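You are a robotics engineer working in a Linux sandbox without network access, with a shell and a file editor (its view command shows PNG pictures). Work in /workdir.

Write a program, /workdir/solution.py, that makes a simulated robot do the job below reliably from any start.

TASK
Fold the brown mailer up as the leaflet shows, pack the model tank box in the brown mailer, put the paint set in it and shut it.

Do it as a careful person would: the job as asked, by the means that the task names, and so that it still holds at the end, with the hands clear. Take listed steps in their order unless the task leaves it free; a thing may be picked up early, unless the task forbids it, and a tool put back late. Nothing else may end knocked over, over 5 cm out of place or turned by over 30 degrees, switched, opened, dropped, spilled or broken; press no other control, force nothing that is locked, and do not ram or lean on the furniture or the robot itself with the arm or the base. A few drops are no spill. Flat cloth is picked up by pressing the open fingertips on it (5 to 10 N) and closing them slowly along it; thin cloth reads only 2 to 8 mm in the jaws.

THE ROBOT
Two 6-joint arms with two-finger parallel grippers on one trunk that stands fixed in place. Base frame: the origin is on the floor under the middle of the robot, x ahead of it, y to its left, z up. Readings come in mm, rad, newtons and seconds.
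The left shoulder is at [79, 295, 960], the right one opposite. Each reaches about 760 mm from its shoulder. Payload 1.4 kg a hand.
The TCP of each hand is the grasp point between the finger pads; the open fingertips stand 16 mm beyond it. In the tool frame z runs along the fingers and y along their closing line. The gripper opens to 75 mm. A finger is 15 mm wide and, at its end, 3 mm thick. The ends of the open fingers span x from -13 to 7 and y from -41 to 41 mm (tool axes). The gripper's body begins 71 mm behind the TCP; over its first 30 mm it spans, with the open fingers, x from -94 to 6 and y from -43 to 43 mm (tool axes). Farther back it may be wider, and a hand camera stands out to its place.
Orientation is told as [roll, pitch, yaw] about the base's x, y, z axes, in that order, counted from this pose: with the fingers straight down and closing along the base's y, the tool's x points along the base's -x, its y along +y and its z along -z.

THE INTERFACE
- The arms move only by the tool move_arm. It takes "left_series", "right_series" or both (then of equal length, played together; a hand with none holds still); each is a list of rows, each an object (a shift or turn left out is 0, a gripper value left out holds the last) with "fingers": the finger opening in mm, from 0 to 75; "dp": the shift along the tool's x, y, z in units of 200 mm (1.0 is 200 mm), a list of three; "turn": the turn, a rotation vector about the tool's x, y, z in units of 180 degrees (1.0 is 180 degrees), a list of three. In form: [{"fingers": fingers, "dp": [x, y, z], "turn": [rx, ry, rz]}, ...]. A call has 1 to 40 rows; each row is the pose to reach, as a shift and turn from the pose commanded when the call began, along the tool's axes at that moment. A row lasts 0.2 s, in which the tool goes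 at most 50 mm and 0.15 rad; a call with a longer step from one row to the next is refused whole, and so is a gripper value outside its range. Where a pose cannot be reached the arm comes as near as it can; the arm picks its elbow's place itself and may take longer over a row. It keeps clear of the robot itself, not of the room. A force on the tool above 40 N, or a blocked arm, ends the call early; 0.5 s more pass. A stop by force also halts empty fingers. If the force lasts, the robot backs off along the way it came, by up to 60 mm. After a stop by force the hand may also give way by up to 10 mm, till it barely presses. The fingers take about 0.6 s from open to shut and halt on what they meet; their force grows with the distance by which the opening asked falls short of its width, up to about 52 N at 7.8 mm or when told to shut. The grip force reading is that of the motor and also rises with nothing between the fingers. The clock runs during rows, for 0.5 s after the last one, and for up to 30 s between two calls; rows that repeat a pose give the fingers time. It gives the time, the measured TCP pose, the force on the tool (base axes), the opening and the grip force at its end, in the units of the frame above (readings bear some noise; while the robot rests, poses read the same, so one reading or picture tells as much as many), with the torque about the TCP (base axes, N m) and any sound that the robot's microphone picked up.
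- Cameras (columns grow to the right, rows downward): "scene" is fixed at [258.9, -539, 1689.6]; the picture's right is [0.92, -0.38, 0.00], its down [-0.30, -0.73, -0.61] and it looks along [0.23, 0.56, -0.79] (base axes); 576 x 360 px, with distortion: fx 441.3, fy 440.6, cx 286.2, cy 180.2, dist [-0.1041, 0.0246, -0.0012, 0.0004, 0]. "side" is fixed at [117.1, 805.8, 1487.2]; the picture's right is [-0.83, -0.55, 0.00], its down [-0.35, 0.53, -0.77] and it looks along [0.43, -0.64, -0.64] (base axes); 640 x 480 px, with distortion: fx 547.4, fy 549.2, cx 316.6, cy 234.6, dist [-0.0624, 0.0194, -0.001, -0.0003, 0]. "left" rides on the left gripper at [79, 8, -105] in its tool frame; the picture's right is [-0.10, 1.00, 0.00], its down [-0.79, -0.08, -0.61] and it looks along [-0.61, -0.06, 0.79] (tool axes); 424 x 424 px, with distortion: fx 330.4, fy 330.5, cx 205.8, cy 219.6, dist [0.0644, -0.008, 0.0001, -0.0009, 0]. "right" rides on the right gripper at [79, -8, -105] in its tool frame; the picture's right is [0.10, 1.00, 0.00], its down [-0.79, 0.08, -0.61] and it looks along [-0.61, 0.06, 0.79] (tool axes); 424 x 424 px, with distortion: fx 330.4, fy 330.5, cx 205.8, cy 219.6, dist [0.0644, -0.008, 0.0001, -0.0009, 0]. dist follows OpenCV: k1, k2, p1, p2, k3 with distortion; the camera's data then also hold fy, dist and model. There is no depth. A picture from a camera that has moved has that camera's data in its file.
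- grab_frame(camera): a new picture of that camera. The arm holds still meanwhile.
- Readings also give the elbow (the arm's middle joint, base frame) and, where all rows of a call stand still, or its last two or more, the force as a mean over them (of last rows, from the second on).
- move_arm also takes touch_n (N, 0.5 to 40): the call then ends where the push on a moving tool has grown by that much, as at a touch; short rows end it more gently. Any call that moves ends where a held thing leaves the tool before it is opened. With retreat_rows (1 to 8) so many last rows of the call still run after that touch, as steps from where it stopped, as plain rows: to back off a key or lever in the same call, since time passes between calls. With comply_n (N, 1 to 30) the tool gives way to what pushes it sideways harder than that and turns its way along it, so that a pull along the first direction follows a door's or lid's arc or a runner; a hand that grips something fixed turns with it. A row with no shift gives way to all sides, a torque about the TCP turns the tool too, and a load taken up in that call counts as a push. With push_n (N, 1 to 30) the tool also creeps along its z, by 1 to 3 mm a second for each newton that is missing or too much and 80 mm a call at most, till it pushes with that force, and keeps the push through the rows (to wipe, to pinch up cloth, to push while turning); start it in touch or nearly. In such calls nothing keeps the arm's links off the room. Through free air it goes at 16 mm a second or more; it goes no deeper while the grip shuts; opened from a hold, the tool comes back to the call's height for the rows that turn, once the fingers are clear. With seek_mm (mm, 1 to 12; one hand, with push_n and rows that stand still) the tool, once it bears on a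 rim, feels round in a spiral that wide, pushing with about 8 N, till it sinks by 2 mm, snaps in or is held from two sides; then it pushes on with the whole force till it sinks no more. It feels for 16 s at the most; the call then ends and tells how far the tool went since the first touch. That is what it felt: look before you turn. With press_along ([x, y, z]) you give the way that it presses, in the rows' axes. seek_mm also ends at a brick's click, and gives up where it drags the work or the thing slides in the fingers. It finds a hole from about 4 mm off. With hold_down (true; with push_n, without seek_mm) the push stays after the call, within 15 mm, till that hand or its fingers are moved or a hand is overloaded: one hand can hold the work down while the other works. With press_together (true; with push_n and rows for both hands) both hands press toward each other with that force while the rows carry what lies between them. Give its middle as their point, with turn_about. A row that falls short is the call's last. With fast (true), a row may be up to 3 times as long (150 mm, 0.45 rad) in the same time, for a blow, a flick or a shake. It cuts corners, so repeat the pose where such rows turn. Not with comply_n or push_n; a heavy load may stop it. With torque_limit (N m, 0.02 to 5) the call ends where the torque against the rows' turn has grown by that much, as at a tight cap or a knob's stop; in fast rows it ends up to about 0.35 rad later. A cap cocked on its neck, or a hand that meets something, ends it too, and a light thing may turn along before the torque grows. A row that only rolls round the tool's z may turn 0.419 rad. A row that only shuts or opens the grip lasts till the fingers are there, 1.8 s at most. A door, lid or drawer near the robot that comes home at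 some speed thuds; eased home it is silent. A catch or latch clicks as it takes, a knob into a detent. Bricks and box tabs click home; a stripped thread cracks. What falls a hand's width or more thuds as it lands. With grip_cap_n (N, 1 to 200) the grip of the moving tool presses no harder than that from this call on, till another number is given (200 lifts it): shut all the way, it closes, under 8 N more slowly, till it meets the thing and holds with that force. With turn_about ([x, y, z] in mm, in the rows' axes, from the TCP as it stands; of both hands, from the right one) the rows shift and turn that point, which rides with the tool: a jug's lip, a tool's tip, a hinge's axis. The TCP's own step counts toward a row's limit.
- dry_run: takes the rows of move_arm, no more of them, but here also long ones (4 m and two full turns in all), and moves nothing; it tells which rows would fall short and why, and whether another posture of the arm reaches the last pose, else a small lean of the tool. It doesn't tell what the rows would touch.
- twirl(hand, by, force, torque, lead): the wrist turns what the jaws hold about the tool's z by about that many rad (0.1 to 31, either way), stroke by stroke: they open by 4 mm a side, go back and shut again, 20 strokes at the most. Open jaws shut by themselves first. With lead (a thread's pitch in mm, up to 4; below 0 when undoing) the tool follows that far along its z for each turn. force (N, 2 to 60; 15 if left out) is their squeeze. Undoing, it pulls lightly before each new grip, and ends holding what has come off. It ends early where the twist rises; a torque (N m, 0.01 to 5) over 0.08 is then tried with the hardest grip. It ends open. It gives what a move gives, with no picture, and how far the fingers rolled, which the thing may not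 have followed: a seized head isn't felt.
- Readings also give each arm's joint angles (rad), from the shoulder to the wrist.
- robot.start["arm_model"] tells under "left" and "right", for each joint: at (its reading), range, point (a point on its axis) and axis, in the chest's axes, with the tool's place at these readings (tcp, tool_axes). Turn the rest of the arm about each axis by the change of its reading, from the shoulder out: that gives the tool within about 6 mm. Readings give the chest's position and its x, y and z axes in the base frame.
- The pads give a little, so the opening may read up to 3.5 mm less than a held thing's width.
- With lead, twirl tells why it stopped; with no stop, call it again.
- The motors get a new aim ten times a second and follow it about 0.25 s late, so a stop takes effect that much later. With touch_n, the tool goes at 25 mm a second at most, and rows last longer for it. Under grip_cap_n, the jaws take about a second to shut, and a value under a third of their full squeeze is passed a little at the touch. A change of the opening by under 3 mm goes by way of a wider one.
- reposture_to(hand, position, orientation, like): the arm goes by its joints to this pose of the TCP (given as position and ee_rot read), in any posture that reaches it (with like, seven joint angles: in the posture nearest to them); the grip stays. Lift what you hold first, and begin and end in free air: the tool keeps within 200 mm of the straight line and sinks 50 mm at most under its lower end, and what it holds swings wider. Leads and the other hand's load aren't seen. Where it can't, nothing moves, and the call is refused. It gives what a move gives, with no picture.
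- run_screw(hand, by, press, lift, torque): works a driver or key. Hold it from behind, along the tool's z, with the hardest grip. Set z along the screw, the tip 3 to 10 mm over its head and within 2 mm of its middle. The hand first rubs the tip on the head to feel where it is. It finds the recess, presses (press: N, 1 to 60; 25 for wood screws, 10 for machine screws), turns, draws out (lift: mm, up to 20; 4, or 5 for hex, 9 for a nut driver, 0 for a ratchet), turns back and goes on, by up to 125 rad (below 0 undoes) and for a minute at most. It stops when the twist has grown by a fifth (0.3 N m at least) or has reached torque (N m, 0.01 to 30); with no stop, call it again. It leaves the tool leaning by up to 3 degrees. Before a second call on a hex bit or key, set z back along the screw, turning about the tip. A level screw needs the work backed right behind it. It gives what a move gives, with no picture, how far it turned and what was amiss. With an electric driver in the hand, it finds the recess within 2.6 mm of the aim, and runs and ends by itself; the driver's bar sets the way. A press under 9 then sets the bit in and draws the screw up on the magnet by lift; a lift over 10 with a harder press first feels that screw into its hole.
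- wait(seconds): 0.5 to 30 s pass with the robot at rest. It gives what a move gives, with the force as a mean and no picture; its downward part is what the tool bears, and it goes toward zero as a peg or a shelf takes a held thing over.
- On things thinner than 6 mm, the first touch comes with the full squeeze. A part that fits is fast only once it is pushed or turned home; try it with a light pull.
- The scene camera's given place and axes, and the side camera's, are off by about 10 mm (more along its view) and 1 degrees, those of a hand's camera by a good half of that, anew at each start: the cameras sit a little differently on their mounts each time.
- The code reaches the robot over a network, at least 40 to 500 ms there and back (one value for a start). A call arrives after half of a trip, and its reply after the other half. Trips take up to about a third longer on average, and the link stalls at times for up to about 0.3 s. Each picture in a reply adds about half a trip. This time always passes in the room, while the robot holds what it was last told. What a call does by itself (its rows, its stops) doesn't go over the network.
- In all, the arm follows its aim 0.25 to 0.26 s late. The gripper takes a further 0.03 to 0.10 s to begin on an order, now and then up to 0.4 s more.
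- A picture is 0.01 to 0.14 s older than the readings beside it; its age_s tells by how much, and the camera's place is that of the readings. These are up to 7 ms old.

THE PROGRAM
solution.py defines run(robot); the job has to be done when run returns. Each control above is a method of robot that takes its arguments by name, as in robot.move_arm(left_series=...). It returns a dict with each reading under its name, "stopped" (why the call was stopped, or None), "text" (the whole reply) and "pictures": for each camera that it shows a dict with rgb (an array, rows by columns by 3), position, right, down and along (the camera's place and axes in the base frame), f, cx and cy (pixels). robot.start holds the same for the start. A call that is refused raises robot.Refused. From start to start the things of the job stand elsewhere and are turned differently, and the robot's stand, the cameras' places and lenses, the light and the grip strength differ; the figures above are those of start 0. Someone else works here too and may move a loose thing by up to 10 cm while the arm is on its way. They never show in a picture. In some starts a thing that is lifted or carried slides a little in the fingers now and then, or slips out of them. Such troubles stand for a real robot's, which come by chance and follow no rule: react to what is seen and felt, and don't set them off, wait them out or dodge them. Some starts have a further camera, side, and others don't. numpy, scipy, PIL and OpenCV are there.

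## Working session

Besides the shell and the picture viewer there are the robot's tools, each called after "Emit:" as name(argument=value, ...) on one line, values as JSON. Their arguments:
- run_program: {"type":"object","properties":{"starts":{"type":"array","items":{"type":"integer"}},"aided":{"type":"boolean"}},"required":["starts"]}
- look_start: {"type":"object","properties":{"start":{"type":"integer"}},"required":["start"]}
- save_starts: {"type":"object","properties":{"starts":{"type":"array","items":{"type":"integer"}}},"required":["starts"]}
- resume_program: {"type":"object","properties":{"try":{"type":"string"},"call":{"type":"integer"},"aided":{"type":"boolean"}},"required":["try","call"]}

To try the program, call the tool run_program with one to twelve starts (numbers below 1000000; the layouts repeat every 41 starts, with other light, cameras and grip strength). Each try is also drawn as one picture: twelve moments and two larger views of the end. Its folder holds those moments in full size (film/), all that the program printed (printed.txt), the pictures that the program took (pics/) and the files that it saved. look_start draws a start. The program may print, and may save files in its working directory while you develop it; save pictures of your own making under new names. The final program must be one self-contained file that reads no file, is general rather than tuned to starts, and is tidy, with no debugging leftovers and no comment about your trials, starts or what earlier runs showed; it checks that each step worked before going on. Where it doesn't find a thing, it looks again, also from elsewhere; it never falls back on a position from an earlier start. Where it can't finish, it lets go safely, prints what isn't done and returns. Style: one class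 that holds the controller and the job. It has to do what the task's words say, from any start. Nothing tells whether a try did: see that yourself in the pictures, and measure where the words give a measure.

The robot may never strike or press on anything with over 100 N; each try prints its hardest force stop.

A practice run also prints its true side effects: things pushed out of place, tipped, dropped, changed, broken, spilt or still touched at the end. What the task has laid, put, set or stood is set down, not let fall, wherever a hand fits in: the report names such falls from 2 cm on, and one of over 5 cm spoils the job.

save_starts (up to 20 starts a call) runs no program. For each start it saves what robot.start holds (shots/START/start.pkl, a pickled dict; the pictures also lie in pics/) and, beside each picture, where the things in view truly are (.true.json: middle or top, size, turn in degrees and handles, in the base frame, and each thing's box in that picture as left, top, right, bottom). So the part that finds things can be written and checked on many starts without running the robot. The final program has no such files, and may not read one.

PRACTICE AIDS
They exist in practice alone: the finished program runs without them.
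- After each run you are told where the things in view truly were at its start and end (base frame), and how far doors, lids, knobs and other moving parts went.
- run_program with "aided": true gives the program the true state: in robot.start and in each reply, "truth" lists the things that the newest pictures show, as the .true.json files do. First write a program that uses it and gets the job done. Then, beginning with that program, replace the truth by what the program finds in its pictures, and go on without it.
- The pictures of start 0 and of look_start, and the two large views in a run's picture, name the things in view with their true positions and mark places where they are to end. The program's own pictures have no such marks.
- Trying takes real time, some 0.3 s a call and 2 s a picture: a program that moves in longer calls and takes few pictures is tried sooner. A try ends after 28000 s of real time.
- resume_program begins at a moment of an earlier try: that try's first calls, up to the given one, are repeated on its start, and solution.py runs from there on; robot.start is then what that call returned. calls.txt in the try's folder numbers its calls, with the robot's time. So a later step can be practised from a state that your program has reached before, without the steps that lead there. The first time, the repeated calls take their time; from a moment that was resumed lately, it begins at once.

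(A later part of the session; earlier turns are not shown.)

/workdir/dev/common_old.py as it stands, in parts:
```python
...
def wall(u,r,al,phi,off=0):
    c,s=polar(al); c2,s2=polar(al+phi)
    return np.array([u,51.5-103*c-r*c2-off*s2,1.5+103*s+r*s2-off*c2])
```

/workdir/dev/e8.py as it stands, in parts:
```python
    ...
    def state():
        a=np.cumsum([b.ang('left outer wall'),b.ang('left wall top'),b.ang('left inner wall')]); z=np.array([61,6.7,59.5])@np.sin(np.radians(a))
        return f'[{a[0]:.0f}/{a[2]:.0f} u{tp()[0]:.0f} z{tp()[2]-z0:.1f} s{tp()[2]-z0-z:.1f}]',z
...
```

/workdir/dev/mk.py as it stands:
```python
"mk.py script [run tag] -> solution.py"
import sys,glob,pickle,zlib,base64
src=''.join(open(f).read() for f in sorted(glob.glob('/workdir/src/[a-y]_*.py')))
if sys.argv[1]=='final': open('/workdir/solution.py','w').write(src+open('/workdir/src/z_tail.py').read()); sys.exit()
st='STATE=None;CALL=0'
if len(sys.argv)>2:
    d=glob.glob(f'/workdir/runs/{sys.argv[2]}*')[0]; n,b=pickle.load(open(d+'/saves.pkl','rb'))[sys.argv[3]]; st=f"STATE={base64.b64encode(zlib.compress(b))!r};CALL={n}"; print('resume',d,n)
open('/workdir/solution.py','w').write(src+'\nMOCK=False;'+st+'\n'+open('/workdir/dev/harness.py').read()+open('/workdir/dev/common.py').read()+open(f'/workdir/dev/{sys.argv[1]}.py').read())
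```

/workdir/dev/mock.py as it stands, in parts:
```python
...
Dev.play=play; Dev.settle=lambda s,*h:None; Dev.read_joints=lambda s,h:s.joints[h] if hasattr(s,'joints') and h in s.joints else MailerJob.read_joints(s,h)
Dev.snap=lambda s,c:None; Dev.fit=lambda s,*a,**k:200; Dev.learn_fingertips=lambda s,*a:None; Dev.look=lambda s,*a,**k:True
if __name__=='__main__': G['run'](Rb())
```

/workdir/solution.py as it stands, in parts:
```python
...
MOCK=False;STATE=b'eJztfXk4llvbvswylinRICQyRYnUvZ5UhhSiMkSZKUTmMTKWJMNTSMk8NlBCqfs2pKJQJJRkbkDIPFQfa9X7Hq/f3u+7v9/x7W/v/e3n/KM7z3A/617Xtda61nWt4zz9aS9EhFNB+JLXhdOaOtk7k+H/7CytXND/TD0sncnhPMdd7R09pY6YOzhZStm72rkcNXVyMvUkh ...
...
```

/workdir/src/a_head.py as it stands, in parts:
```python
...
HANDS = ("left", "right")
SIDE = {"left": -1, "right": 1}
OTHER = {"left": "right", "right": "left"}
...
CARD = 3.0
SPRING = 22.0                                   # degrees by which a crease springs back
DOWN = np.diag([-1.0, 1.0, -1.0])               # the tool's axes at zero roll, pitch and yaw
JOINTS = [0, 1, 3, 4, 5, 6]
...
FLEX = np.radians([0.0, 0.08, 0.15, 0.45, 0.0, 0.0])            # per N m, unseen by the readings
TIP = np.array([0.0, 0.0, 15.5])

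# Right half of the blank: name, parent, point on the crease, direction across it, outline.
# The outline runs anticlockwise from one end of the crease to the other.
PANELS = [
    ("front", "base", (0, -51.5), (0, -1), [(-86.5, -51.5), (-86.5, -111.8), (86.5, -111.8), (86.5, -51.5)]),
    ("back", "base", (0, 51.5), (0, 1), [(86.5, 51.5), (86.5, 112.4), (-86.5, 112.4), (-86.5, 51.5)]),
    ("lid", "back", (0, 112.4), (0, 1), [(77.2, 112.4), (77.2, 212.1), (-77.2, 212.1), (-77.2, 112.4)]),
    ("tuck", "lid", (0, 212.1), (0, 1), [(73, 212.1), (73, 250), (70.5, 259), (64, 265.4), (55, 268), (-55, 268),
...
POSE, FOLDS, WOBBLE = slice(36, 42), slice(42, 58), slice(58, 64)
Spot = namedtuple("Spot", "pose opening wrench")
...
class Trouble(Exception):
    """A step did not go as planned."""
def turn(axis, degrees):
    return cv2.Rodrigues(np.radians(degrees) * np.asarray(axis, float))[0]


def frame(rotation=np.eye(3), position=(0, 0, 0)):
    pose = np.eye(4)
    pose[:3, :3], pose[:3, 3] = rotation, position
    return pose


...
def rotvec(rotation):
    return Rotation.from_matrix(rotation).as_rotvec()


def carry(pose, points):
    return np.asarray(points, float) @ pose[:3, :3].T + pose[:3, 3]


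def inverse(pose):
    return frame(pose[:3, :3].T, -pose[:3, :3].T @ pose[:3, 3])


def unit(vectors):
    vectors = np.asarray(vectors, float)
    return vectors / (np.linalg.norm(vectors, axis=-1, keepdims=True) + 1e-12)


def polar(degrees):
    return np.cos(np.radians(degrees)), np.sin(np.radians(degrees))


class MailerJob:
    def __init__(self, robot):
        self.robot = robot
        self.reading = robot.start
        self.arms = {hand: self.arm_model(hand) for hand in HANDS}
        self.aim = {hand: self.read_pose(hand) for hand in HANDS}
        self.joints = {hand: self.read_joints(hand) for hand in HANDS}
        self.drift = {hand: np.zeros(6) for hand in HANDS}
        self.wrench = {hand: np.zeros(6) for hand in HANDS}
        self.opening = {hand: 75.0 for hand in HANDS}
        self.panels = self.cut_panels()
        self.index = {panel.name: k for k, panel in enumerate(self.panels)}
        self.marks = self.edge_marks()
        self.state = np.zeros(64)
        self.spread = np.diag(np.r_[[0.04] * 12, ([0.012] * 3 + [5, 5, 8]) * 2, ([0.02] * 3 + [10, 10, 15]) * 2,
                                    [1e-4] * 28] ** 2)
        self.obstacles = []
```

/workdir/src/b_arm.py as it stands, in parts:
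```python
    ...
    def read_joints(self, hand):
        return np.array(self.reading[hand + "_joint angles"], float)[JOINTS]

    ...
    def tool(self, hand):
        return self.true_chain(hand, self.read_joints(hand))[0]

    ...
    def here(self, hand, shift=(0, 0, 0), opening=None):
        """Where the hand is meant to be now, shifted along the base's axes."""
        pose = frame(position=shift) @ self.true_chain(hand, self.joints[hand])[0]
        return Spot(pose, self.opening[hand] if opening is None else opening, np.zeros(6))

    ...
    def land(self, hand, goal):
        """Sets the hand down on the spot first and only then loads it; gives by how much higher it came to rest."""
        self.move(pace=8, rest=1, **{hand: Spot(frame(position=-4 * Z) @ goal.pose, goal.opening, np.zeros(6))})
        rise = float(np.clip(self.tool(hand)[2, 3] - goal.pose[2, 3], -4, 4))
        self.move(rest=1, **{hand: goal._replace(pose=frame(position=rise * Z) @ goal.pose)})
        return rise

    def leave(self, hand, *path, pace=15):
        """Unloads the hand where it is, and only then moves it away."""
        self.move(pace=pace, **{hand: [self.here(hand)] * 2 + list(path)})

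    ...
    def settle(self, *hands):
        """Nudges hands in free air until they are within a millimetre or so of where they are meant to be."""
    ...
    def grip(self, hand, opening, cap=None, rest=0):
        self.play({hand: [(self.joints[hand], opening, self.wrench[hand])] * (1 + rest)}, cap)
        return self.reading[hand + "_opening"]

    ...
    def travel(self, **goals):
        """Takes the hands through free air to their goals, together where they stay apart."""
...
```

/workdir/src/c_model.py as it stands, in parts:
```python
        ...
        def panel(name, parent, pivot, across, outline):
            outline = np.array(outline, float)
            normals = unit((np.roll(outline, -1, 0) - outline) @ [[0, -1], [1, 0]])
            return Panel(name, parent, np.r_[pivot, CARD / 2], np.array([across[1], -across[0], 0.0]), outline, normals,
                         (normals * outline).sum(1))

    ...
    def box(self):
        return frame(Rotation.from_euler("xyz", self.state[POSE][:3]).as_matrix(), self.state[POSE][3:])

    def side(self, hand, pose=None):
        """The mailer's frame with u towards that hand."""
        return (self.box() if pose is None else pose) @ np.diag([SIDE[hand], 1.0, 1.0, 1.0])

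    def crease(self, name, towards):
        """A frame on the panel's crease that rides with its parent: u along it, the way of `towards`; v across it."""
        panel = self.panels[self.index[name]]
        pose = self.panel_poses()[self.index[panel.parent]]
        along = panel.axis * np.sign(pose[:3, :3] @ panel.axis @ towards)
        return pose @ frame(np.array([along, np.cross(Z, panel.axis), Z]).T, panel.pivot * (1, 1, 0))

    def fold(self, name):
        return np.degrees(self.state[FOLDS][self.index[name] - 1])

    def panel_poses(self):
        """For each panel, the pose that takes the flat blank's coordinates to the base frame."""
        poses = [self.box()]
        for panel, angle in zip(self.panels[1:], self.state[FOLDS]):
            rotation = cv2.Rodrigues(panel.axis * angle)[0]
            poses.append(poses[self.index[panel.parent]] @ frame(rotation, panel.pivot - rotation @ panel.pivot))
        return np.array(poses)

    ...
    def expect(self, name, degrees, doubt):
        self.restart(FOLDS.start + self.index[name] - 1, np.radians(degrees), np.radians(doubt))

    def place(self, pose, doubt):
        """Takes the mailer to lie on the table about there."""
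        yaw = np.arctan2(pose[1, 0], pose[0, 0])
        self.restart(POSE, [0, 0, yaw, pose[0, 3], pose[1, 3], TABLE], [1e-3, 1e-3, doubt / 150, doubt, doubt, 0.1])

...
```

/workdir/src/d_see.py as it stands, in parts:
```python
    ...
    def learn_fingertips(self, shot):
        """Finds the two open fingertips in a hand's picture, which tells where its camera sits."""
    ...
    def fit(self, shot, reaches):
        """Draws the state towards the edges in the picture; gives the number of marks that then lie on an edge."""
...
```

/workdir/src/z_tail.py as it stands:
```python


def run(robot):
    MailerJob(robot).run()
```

```bash
cd /workdir && cat > src/e_job.py <<'EOF'

    # ------------------------------------------------------------------ small moves

    @staticmethod
    def tilted(yaw, pitch, roll=0, swing=0):
        """Tool axes: fingers down and the camera `yaw` degrees from +u; the wrist then leant to +u, to -v, swung about z."""
        return turn(Z, swing) @ turn(U, roll) @ turn(V, pitch) @ turn(Z, yaw) @ np.diag([1.0, -1.0, -1.0])

    @staticmethod
    def flap(along, radius, degrees, outside=0.0):
        """A point of a panel folded that far, in its crease's frame, and the way that folds it further."""
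        c, s = polar(degrees)
        return np.array([along, radius * c + outside * s, CARD / 2 + radius * s - outside * c]), np.array([0, -s, c])

    def supposing(self, **folds):
        """The panels' poses if these creases stood at these angles."""
        kept = self.state.copy()
        for name, degrees in folds.items():
            self.state[FOLDS.start + self.index[name.replace("_", " ")] - 1] = np.radians(degrees)
        poses, self.state = self.panel_poses(), kept
        return poses

    def outside(self, base, name, u, v, depth, folds):
        """A point off the panel's outer face (u, v as on the blank's right half) and its inward normal, in that frame."""
        pose = inverse(base) @ self.supposing(**folds)[self.index[name]]
        return carry(pose, (-u if name.startswith("left") else u, v, -depth)), pose[:3, 2]

    def park(self, *hands):
        self.travel(**{hand: Spot(frame(turn(Z, SIDE[hand] * 60) @ DOWN, (300, -SIDE[hand] * 300, 940)), 75, np.zeros(6))
                       for hand in hands})

    def hold_down(self, hand, u, v, pitch, opening):
        """Pins the card to the table with both open fingertips."""
        base, rotation = self.side(hand), self.tilted(0, pitch)
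        self.travel(**{hand: self.spot(base, (u, v, 25), rotation, opening, POINT)})
        self.land(hand, self.spot(base, (u, v, CARD), rotation, opening, POINT, -11 * Z))

    def lift_off(self, hand, rise=30):
        self.leave(hand, self.here(hand, rise * Z))

    def pry(self, hand, crease, along, length, pitch, roll, back):
        """One fingertip pins the card behind the crease, the other presses on the flap's edge and rolls it up."""
        span, point = length + back, np.array([along, -back, CARD])
        opening = min(75, span + 7)

        def spot(roll, opening, gap, push=-12 * Z, rise=0):
            return self.spot(crease, point + rise * Z, self.tilted(0, pitch, roll), opening, near_pad(gap), push)

        self.travel(**{hand: spot(-3, opening, opening, 0 * Z, 20)})
        self.settle(hand)
        point[2] += self.land(hand, spot(-3, opening, opening))
        self.move(cap=13, rest=3, **{hand: spot(-3, span - 15, span - 2)})
        self.move(**{hand: spot(roll, span - 15, self.reading[hand + "_opening"])})
        self.grip(hand, 75, cap=200)
        self.lift_off(hand)

    def drag(self, target):
        """Slides the blank to the target under two fingertips."""
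        now = self.box()
        spin = np.degrees(rotvec(target[:3, :3] @ now[:3, :3].T))[2]
        middle = (now[:3, 3] + target[:3, 3]) / 2
        hand = "left" if middle[1] > 0 else "right"
        way = (self.arms[hand]["points"][0] - middle) * SIDE[hand]
        bearing = np.degrees(np.arctan2(way[1], way[0]))
        first, last = (self.side(hand, frame(turn(Z, bearing + part * spin), pose[:3, 3]))
                       for part, pose in ((-0.5, now), (0.5, target)))
        rotation, point, press = self.tilted(0, 15), CARD * Z, -9 * Z
        self.travel(**{hand: self.spot(first, 25 * Z, rotation, 75, POINT)})
        point = point + Z * self.land(hand, self.spot(first, point, rotation, 75, POINT, press))
        pull = 4 * unit(-carry(inverse(last), now[:3, 3]))
        for _ in range(3):
            self.move(pace=15, rest=1, **{hand: self.spot(last, point, rotation, 75, POINT, press + pull)})
            miss = carry(inverse(last) @ self.tool(hand), POINT) * (1, 1, 0)
            if np.linalg.norm(miss) < 5:
                break
            pull = pull - 0.12 * miss
        self.lift_off(hand)
        self.place(target, 10)
        return hand

    def look(self, hand, u=120, v=-20, z=110):
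        self.travel(**{hand: self.spot(self.side(hand), (u, v, z), self.tilted(0, 10, 10), 75)})
        return self.fit(self.snap(hand), (40, 25, 15, 8, 5, 3, 3))

    def calibrate(self):
        """Each hand looks at the flat blank from several postures, which gives its joint zeros and its camera's mount."""
        base = frame(turn(Z, -90), self.box()[:3, 3])
        views = [((110, 0, 120), 0, 10, 15), ((95, -10, 90), -80, 15, 15), ((110, 20, 80), 0, 35, -25),
                 ((110, 0, 90), -45, 5, 35), ((100, 30, 110), 30, 30, 25)]
        for n, (point, *angles) in enumerate(views):
            self.travel(**{hand: self.spot(self.side(hand, base), point, self.tilted(*angles), 75) for hand in HANDS})
            for hand in HANDS:
                shot = self.snap(hand)
                self.learn_fingertips(shot)
                self.fit(shot, (45, 35, 25, 15, 8, 5, 3, 3) if n < 2 else (20, 12, 6, 3, 3))

    # ------------------------------------------------------------------ the long walls

    def swing_front(self):
        """The right hand's far pad takes the front wall by its edge and swings it well past upright."""
        crease, start = self.crease("front", -V), self.fold("front")
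        rotation, up = self.tilted(0, 35, -12), self.flap(0, 1, 78)[0] - self.flap(0, 0, 78)[0]
        shallow = min(14, self.flap(0, WALL, start, 1.5)[0][2] - 4)

        def spot(degrees, force=0, squeeze=0, shift=(0, 0, 0)):
            point, onward = self.flap(38, WALL if degrees <= 78 else 47, degrees, 1.5)
            if degrees <= 78:
                point = point - up * np.interp(degrees, (30, 78), (shallow, 14))
            push = force * onward + squeeze * np.cross(U, onward)
            return self.spot(crease, point + shift, rotation, 45, far_pad(45), push)

        self.travel(right=spot(start, shift=(0, 10, 22)))
        self.move(pace=10, right=spot(start, shift=(0, 7, 0)))
        self.settle("right")
        self.move(pace=8, right=[spot(degrees, 3.5 * min(1, (degrees - start) / 25), np.interp(degrees, (30, 60), (3, 0)))
                                 for degrees in np.linspace(start, 78, 7)])
        self.move(pace=10, rest=1, right=[spot(degrees, 3.5) for degrees in (90, 102, 114, 125)])
        self.move(pace=12, right=[spot(110, 2), spot(95, 1), spot(80), spot(62), spot(62, shift=(0, 8, 35))])
        self.expect("front", 68, 10)

    def lift_back(self):
        """The right hand takes the lid by its wing and lifts it until the back wall's crease gives."""
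        crease = self.crease("right wing", -U)

        def under(v, z, gap=45, opening=45, force=0):
            return self.spot(crease, (-12, v, z), self.tilted(0, 20, WING - 90), opening, far_pad(gap), -force * V)

        def holding(back, lid, force):
            poses = self.supposing(back=back, lid=lid)
            spot = self.spot(self.crease("right wing", -U - Z, poses), self.flap(-12, 33, WING, 1.5)[0],
                             self.tilted(0, 20 - 0.65 * back, WING - 90), 0, far_pad(3))
            return spot._replace(wrench=np.r_[force * poses[self.index["back"]][:3, 2], 0, 0, 0])

        self.travel(right=under(66, 28))
        self.move(pace=10, right=under(61, 5))
        self.settle("right")
        self.move(pace=6, right=[under(46, 5), under(40, 7, force=0.5), under(30, 11, force=1), under(28, 13, force=1)])
        self.move(pace=8, cap=14, rest=4, right=[under(28, 14, 20, 20), under(29, 15, 3, 0)])
        if self.reading["right_opening"] < 0.8:
            raise Trouble("the fingers missed the lid's wing")
        self.move(pace=15, right=[holding(back, min(back / 3, 8), min(1, back / 20)) for back in range(10, 71, 10)])
        self.move(pace=15, right=[holding(55, 4, 0.6), holding(34, 0, 0)])
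        self.grip("right", 30, cap=200, rest=2)
        self.move(right=Spot(self.here("right").pose @ frame(position=-45 * Z), 30, np.zeros(6)))
        self.expect("back", 30, 10)

    def behind_lid(self, degrees, radius=111, pitch=62, force=0, along=62, gap=0):
        """The right hand's shut fingers at the outer face of the back wall or the lid."""
        point, onward = self.flap(along, radius, degrees, 2 + gap + 8 * max(0, polar(degrees)[0]))
        return self.spot(self.crease("back", -V), point, self.tilted(-90, pitch), 0, (7, 0, 15), force * onward)

    def press_back(self, force):
        """Pushes the back wall over and presses it far down, so that it springs back to nearly upright."""
        start = self.fold("back")
        self.travel(right=self.behind_lid(start, along=147, gap=-10))
        self.move(pace=15, right=[self.behind_lid(start, along=102, gap=10), self.behind_lid(start, gap=14)])
        self.move(pace=15, right=[self.behind_lid(b, force=min(1, (b - start) / 20)) for b in np.linspace(start, 85, 5)])
        down = [(96, 100, 62, 1.3), (107, 88, 58, 1.6), (118, 72, 50, 2.2), (128, 54, 42, 3), (137, 46, 38, 4.5),
                (144, 44, 35, 8), (150, 43, 35, 12), (154, 42, 35, force)]
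        self.move(pace=10, rest=1, right=[self.behind_lid(*row) for row in down])
        up = [(146, 46, 35, 6), (138, 52, 38, 2.5), (125, 58, 45, 1.5), (110, 66, 54, 0.8), (95, 72, 62), (80, 75, 62),
              (80, 85, 62, 0, 150, 10)]
        self.move(pace=12, right=[self.behind_lid(*row) for row in up])
        self.expect("back", 86, 6)
        for hand in HANDS:
            self.expect(f"{hand} back ear", -18, 10)

    def nudge_back(self):
        """Brings the back wall as far forward as its crease will keep it."""
        start = self.fold("back")
        self.travel(right=self.behind_lid(start, along=150, gap=16))
        self.move(pace=15, right=[self.behind_lid(start, gap=16)] + [self.behind_lid(b, force=0.5) for b in (85, 99)]
                  + [self.behind_lid(84, gap=10), self.behind_lid(84, along=150, gap=12)])
        self.expect("back", 86, 3)

    def on_front(self, hand, gap=3, opening=0, press=0, rise=0, roll=0):
        """The hand astride the front wall; with a roll, the mailer is tipped up about that hand's side."""
        base = self.side(hand) @ frame(position=88 * U) @ frame(turn(V, roll), (0, 0, rise)) @ frame(position=-88 * U)
        return self.spot(base, (38, -49.5 + min(4, gap - 3), CARD), self.tilted(0, 33), opening, far_pad(gap), -press * Z)

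    def hold_front(self, hand):
        """Stands the front wall upright between the fingers, which from then on hold the whole mailer."""
        self.travel(**{hand: self.on_front(hand, 52, 52, rise=75)})
        self.move(pace=15, **{hand: self.on_front(hand, 52, 52, rise=15)})
        self.settle(hand)
        self.land(hand, self.on_front(hand, 52, 52, 6))
        self.move(pace=4, cap=200, rest=3, **{hand: [self.on_front(hand, gap, gap, 6) for gap in (40, 30, 20, 12)]
                                              + [self.on_front(hand, press=6)]})
        if not 0.8 < self.reading[hand + "_opening"] < 6:
            raise Trouble("the fingers missed the front wall")
        self.expect("front", 90, 2)

    def drop_front(self, hand):
        self.leave(hand)
        self.grip(hand, 24, rest=2)
        self.lift_off(hand, 80)

    # ------------------------------------------------------------------ the sides

    def fold_ear(self, hand, wall):
        """The shut fingers stroke the ear round, low down, until it lies against its wall."""
        base, name = self.side(hand), f"{hand} {wall} ear"
        start = self.fold(name)

        def spot(degrees, force=0, gap=0, shift=(0, 0, 0)):
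            point, onward = self.outside(base, name, np.interp(degrees, (20, 60), (128, 125)), 65 if wall == "back" else -65,
                                         gap + 2 + 3 * abs(polar(degrees)[1]), {name: degrees})
            rotation = self.tilted(*(np.interp(degrees, (0, 25, 50, 90), angles) for angles in EAR_TILTS[wall]))
            return self.spot(base, np.r_[point[:2], 15] + shift, rotation, 0, (3, 0, 15), force * onward * (1, 1, 0))

        self.travel(**{hand: spot(start, gap=14, shift=(30, 0, 35))})
        self.move(pace=12, **{hand: spot(start, gap=14)})
        self.settle(hand)
        self.move(pace=10, rest=1, **{hand: [spot(degrees, np.interp(degrees - start, (0, 20, 190), (0, 1, 1.8)))
                                             for degrees in np.linspace(start, 170, 11)]})
        self.move(pace=12, **{hand: [spot(150, 0.8), spot(125, 0.3), spot(100), spot(80), spot(70, 0, 5, (25, 0, 25))]})
        self.expect(name, 92, 10)

    def roll_side(self, hand):
        """Sweeps the side flap up and over the ears, then pinches it and draws it down until its tab clicks."""
        crease, holder = self.crease(hand + " outer", -U), OTHER[hand]

        def spot(point, axis=90, gap=0, opening=None, push=(0, 0, 0)):
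            return self.spot(crease, point, self.tilted(0, 25, axis - 90), gap if opening is None else opening,
                             (2, gap / 2 + 2, 15.3), push)

        def flap(outer, top, inner, radius):
            folds = {hand + " outer": outer, hand + " top": top, hand + " inner": inner}
            return self.outside(crease, hand + " inner", 156 + radius, -10, 0, folds)

        self.travel(**{hand: spot((10, 142, 30), 40)})
        self.move(pace=10, **{hand: spot((10, 140, 7), 40), holder: self.on_front(holder, rise=2, roll=4)})
        self.settle(hand)
        self.move(pace=8, **{hand: spot((10, 116, 7), 40)})
        self.move(pace=8, **{holder: self.on_front(holder, press=7)})
        sweep = []
        for folds in ((15, 6, 6), (40, 10, 10), (65, 14, 14), (86, 20, 20), (88, 40, 38), (88, 55, 45)):
            point, onward = flap(*folds, 42)
            if sum(folds) < 53:
                point = flap(*folds, 60)[0] - 20 * np.r_[0, polar(53)]
            sweep.append(spot(point, np.clip(sum(folds) - 30, 40, 90), 70 * (sum(folds) > 160), push=0.7 * onward))
        self.move(pace=15, **{hand: sweep})
        down = [flap(*folds, 45)[0] for folds in ((88, 65, 60), (90, 75, 72), (90, 85, 82))]
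        self.move(pace=10, rest=2, **{hand: [spot(point, gap=min(70, -0.5 - point[1])) for point in down]
                                      + [spot((10, -10, 28), gap=gap) for gap in (16, 12)]})
        self.move(pace=10, rest=5, cap=200, **{hand: spot((10, -10, 28), gap=9, opening=0)})
        self.grip(hand, 0, cap=4, rest=3)
        self.move(pace=4, rest=2, **{hand: spot((10, -10, 6), gap=9, opening=0)})
        self.leave(hand)
        self.grip(hand, 28, cap=200, rest=2)
        self.lift_off(hand, 80)
        for name, degrees in (("outer", 90), ("top", 80), ("inner", 98), ("front ear", 90), ("back ear", 90)):
            self.expect(f"{hand} {name}", degrees, 5)
EOF
python - <<'EOF'
p='/workdir/src/a_head.py'; s=open(p).read()
s=s.replace('''TIP = np.array([0.0, 0.0, 15.5])
''','''TIP = np.array([0.0, 0.0, 15.5])
POINT = np.array([5.0, 0.0, 15.3])              # the fingertips' leading corner
WALL = 60.3
WING = 29.0                                     # the most that the wing is bent while it serves as a handle
# The hand's yaw, pitch, roll and swing while an ear passes 0, 25, 50 and 90 degrees.
EAR_TILTS = {"back": ((-30, -10, 10, 12), (51, 49, 47, 46), (0, 8, 20, 26), (-15, -10, 0, 0)),
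             "front": ((0, 0, 0, 0), (45, 45, 45, 45), (4, 4, 4, -2), (0, 0, 0, 0))}
''').replace('''class MailerJob:''','''def near_pad(gap):
    """The tip of the pad on the -v side of a hand whose camera is towards +u."""
    return POINT + (0, gap / 2, 0)


def far_pad(gap):
    return POINT - (0, gap / 2, 0)


class MailerJob:''')
s=s.replace("SPRING = 22.0                                   # degrees by which a crease springs back\n","")
open(p,'w').write(s)
p='/workdir/src/c_model.py'; s=open(p).read()
s=s.replace("def crease(self, name, towards):","def crease(self, name, towards, poses=None):").replace("pose = self.panel_poses()[self.index[panel.parent]]\n        along","pose = (self.panel_poses() if poses is None else poses)[self.index[panel.parent]]\n        along")
open(p,'w').write(s)
EOF
cp dev/common.py dev/common_old2.py; cat > dev/common.py <<'EOF'
def setf(d,**f):
    for k,v in f.items():
        for n in d.index:
            if short(n)==k: d.expect(n,v,3)
X,Y=U,V
EOF
cat > dev/harness.py <<'EOF'

import pickle,base64,zlib,time,traceback,sys
np.set_printoptions(precision=1,suppress=True,linewidth=220)
TN={'front':'front wall','back':'back wall','lid':'lid','tuck':'tuck flap'}
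for _h in HANDS: TN.update({f'{_h} {a}':f'{_h} {b}' for a,b in(('front ear','front ear'),('back ear','back ear'),('outer','outer wall'),('top','wall top'),('inner','inner wall'),('wing','lid wing'))})
def short(n): return ''.join(w[0] for w in n.split()) if ' ' in n else n
READ=[]; WATCH={}
class Spy:
    def __init__(s,robot,n=0): s.r=robot; s.n=n; s.start=robot.start; s.Refused=robot.Refused; s.truth=robot.start.get('truth',[])
    def __getattr__(s,k):
        def f(**kw):
            r=getattr(s.r,k)(**kw); s.n+=1; s.truth=r.get('truth',s.truth); READ.append((s.n,k,{a:b for a,b in r.items() if a not in('pictures','truth')}))
            for l in r['text'].split('\n'):
                if k!='grab_frame' and k!='dry_run' and (not l.startswith(('left_','right_','chest','clock','stopped: no','stopped: None')) and 'joints allow' not in l and 'stops so far' not in l and l.strip()): print('  TXT',s.n,l[:200])
            return r
        return f
class Dev(MailerJob):
    log=[]; saves={}; bias=(2,2.5); last={}; cheat=True
    def T(s): return {t['name'].replace('brown mailer ',''):t for t in s.robot.truth}
    def now(s):
        T=s.T(); m=T.get('brown mailer'); v={short(n):T[t]['now'] for n,t in TN.items() if t in T}
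        if m: v.update(x=m['centre'][0],y=m['centre'][1],yaw=m['yaw'],tilt=m['tilt'])
        return v
    def st(s,tag='',cam=None,full=False):
        if MOCK: return
        for c in ([cam] if isinstance(cam,str) else cam or []): s.snap(c)
        v=s.now(); ch={k:x for k,x in v.items() if abs(x-(0 if full else s.last.get(k,0)))>1.4}; s.last.update(ch)
        print(f"[{s.robot.n} t{s.reading['clock']:.0f}]",tag,' '.join(f"{k}={x:.0f}" for k,x in ch.items()))
    def sync(s,doubt=2):
        if MOCK: return
        T=s.T(); m=T.get('brown mailer')
        if m: s.place(frame(turn(Z,m['yaw']),np.add(m['centre'],(*s.bias,0))),doubt)
        for n,t in TN.items():
            if t in T: s.expect(n,T[t]['now'],.5)
    def tipstr(s,h):
        B=inverse(s.side(h)); p=carry(B@s.tool(h),TIP); w=carry(B@s.here(h).pose,TIP); f=lambda x:','.join(f'{y:.0f}' for y in x)
        return f"{h[0]}({f(p)}) m({f(p-w)}) F({f(B[:3,:3]@s.reading[h+'_contact_force'])}) g{s.reading[h+'_opening']:.1f}/{s.reading[h+'_grip_force']:.0f}"
    def caller(s):
        return [f for f in traceback.extract_stack()[:-2] if f.name not in('move','land','leave','lift_off','grip','<listcomp>','spot')][-1]
    def move(s,pace=30.0,rest=0,cap=None,**paths):
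        c=s.caller(); w=WATCH.get(c.name)
        if MOCK or not w or traceback.extract_stack()[-2].name in('leave','land'): return MailerJob.move(s,pace,rest,cap,**paths)
        paths={h:[p] if isinstance(p,Spot) else p for h,p in paths.items()}; N=max(map(len,paths.values())); step,cam=w
        for k in range(0,N,step):
            MailerJob.move(s,pace,rest if k+step>=N else 0,cap,**{h:p[k:k+step] or p[-1:] for h,p in paths.items()})
            s.st(f"{c.name[:9]}:{c.lineno}.{min(N,k+step)} "+' '.join(s.tipstr(h) for h in paths),cam or next(iter(paths)))
    def look(s,hand,u=120,v=-20,z=110):
        if not s.cheat: return MailerJob.look(s,hand,u,v,z)
        s.travel(**{hand:s.spot(s.side(hand),(u,v,z),s.tilted(0,10,10),75)}); s.st('LOOK '+s.caller().name,hand); s.sync(); return True
    def snap(s,camera):
        shot=MailerJob.snap(s,camera); r=s.reading
        s.log.append(dict(n=s.robot.n,camera=camera,shot={k:v for k,v in shot.items() if k in('camera','pose','rgb','focal','centre','dist','joints','opening')},truth=s.robot.truth,state=s.state.copy(),spread=s.spread.copy(),opening=dict(s.opening),joints=dict(s.joints),read={h:s.read_joints(h) for h in HANDS},bias=s.bias,where=[f.name for f in traceback.extract_stack()[-6:-1]]))
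        return shot
    def resync(s):
        if MOCK: return
        for h in HANDS:
            P=s.aim[h]
            if P[2,3]>900 and not s.wrench[h].any():
                s.reading=s.robot.reposture_to(hand=h,position=P[:3,3].tolist(),orientation=Rotation.from_matrix(P[:3,:3]@DOWN).as_euler('xyz').tolist())
    def save(s,tag):
        s.saves[tag]=(s.robot.n,pickle.dumps({k:v for k,v in s.__dict__.items() if k not in('robot','reading','panels','marks','index')})); print('== checkpoint',tag,'call',s.robot.n)
def run(robot):
    d=Dev(Spy(robot)); t=time.time()
    if STATE: d.__dict__.update(pickle.loads(zlib.decompress(base64.b64decode(STATE)))); d.robot.n=CALL; d.resync()
    try: script(d)
    except Trouble as e: print('TROUBLE',e); print(''.join(traceback.format_tb(e.__traceback__)[1:4])); d.st('at trouble',HANDS,True)
    finally:
        if not MOCK: pickle.dump(d.saves,open('saves.pkl','wb')); pickle.dump(READ,open('read.pkl','wb')); pickle.dump((d.log,robot.start.get('arm_model')),open('log.pkl','wb')); print('real s',round(time.time()-t))
EOF
sed -i 's/; Dev.look=lambda s,\*a,\*\*k:True//' dev/mock.py
cat > dev/t1.py <<'EOF'
WATCH.update(swing_front=(7,None),lift_back=(4,None),press_back=(8,None),hold_front=(3,None),fold_ear=(6,None),roll_side=(3,None),nudge_back=(3,None))
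def script(d):
    if MOCK: d.place(frame(turn(Z,-83),(359,-21,750)),20)
    d.sync(20); m=None if MOCK else d.T()['brown mailer']['centre']; d.calibrate()
    if m: d.bias=tuple(d.state[POSE][3:5]-m[:2]); print('bias',np.array(d.bias))
    d.park('left','right'); y=min(d.box()[1,3]+60,0)
    for k in range(2):
        h=d.drag(frame(turn(Z,-90),(400,y,750))); d.look(h); d.park(h)
        if MOCK or abs(d.state[38]+np.pi/2)<.08: break
    d.save('placed')
    d.hold_down('left',45,4,38,62)
    for k in range(3):
        d.pry('right',d.crease('front',-V),35,WALL,35,36,8); d.expect('front',10,5); d.look('right')
        if d.fold('front')>7: break
    d.swing_front(); d.look('right'); d.save('front')
    for k in range(3):
        d.pry('right',d.crease('right wing',-U),-12,53,40,40,13); d.expect('right wing',10,5); d.look('right',170,120)
        if d.fold('right wing')>7: break
    d.save('wing')
    d.lift_back(); d.lift_off('left'); d.hold_down('left',178,0,40,75); d.look('right'); d.save('lifted')
    d.press_back(17); d.look('right'); d.lift_off('left'); d.save('back')
    for h in ('right','left'):
        d.hold_front(OTHER[h]); d.look(h); d.save('held'+h[0])
        d.fold_ear(h,'back'); d.look(h); d.fold_ear(h,'front'); d.look(h); d.save('ears'+h[0])
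        if h=='right': d.nudge_back(); d.look(h)
        d.roll_side(h); d.look(h); d.save('side'+h[0]); d.drop_front(OTHER[h]); d.park(OTHER[h])
EOF
python dev/mk.py t1 && python dev/mock.py | cut -c1-130
```

```text
calibrate:715 l n14 J5:18    fing  
calibrate:715 r n14 J5:16    fing  
calibrate:715 l n12 J5:53    fing  
calibrate:715 r n12 J4:54    fing  
calibrate:715 l n14 J5:24    fing  
calibrate:715 r n14 J5:21    fing  
calibrate:715 l n10 J5:30    fing  
calibrate:715 r n10 J5:27    fing  
calibrate:715 l n14 J7:30    fing  
calibrate:715 r n14 J7:24    fing  
script:958 l n11 J5:22    fing  
script:958 r n11 J5:22    fing  
drag:692 r n10 J5:26    fing  
land:218 r n5 J5:61    fing base:-2 
land:220 r n3 J5:64    fing base:-2 
drag:696 r n5 J5:57    fing base:-2,back:-2 
leave:225 r n6 J5:52    fing base:-2,back:-2 
look:928 r n10 J5:48    fing  
script:960 r n7 J5:22    fing  
== checkpoint placed call 0
hold_down:659 l n9 J5:28    fing  
land:218 l n5 J6:55   bodytable22 fing base:-1 
land:220 l n3 J6:55   bodytable22 fing base:-1 
pry:673 r n11 J5:28  ARM36  fing  
land:218 r n4 J4:45  ARM31  fing base:-1,front:5 
land:220 r n3 J4:45  ARM31  fing base:-1,front:5 
pry:676 r n4 J4:46  ARM32  fing front:-3,base:-1 
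pry:677 r n6 J5:31  ARM32  fing front:-2,base:-2 
pry:678 r n1 J5:31  ARM34  fing base:-2 
leave:225 r n5 J5:26  ARM32  fing base:-2 
look:928 r n8 J5:30  ARM38  fing  
swing_front:736 r n9 J4:35 room39   fing  
swing_front:737 r n3 J4:34 room28   fing front:6 
swing_front:739 r n13 J4:36 room34   fing front:-2 
swing_front:741 r n5 J4:50    fing  
swing_front:742 r n11 J4:44    fing  
look:928 r n10 J5:40    fing  
== checkpoint front call 0
pry:673 r n13 J5:51    fing  
land:218 r n4 J2:68   bodytable15 fing lid:-1,rw:6 | BODY ro:12
land:220 r n3 J2:68   bodytable15 fing lid:-1,rw:6 | BODY ro:12
pry:676 r n4 J2:68   bodytable16 fing rw:-2,lid:-1 | BODY ro:13
pry:677 r n7 J6:37  ARM-7 bodytable18 fing rw:-3,lid:-2 
pry:678 r n1 J6:37  ARM-7  fing lid:-4 
leave:225 r n5 J6:37  ARM-16  fing lid:-4 
look:928 r n14 J5:36  ARM-0  fing  
== checkpoint wing call 0
lift_back:758 r n21 J5:27    fing  
lift_back:759 r n3 J6:33    fing  
lift_back:761 r n8 J6:34    fing rw:-3 
lift_back:762 r n8 J6:35    fing rw:3 
lift_back:765 r n14 J6:30    fing  
lift_back:766 r n7 J6:29    fing  
lift_back:767 r n3 J6:29    fing  
lift_back:768 r n2 J6:27    fing  
leave:225 l n6 J6:55   bodytable22 fing base:-1 
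hold_down:659 l n9 J7:37    fing  
land:218 l n5 J7:37   bodytable18 fing li:-1 
land:220 l n3 J7:37   bodytable18 fing li:-1 
look:928 r n14 J6:27    fing  
== checkpoint lifted call 0
TROUBLE the right hand cannot reach [ 554. -160.  815.]
  File "solution.py", line 973, in script
    d.press_back(17); d.look('right'); d.lift_off('left'); d.save('back')
    ~~~~~~~~~~~~^^^^
  File "solution.py", line 779, in press_back
    self.travel(right=self.behind_lid(start, along=147, gap=-10))
    ~~~~~~~~~~~^^^^^^^^^^^^^^^^^^^^^^^^^^^^^^^^^^^^^^^^^^^^^^^^^^
  File "solution.py", line 382, in travel
    tracks = {hand: self.route(hand, goal) for hand, goal in goals.items()}
                    ~~~~~~~~~~^^^^^^^^^^^^
```

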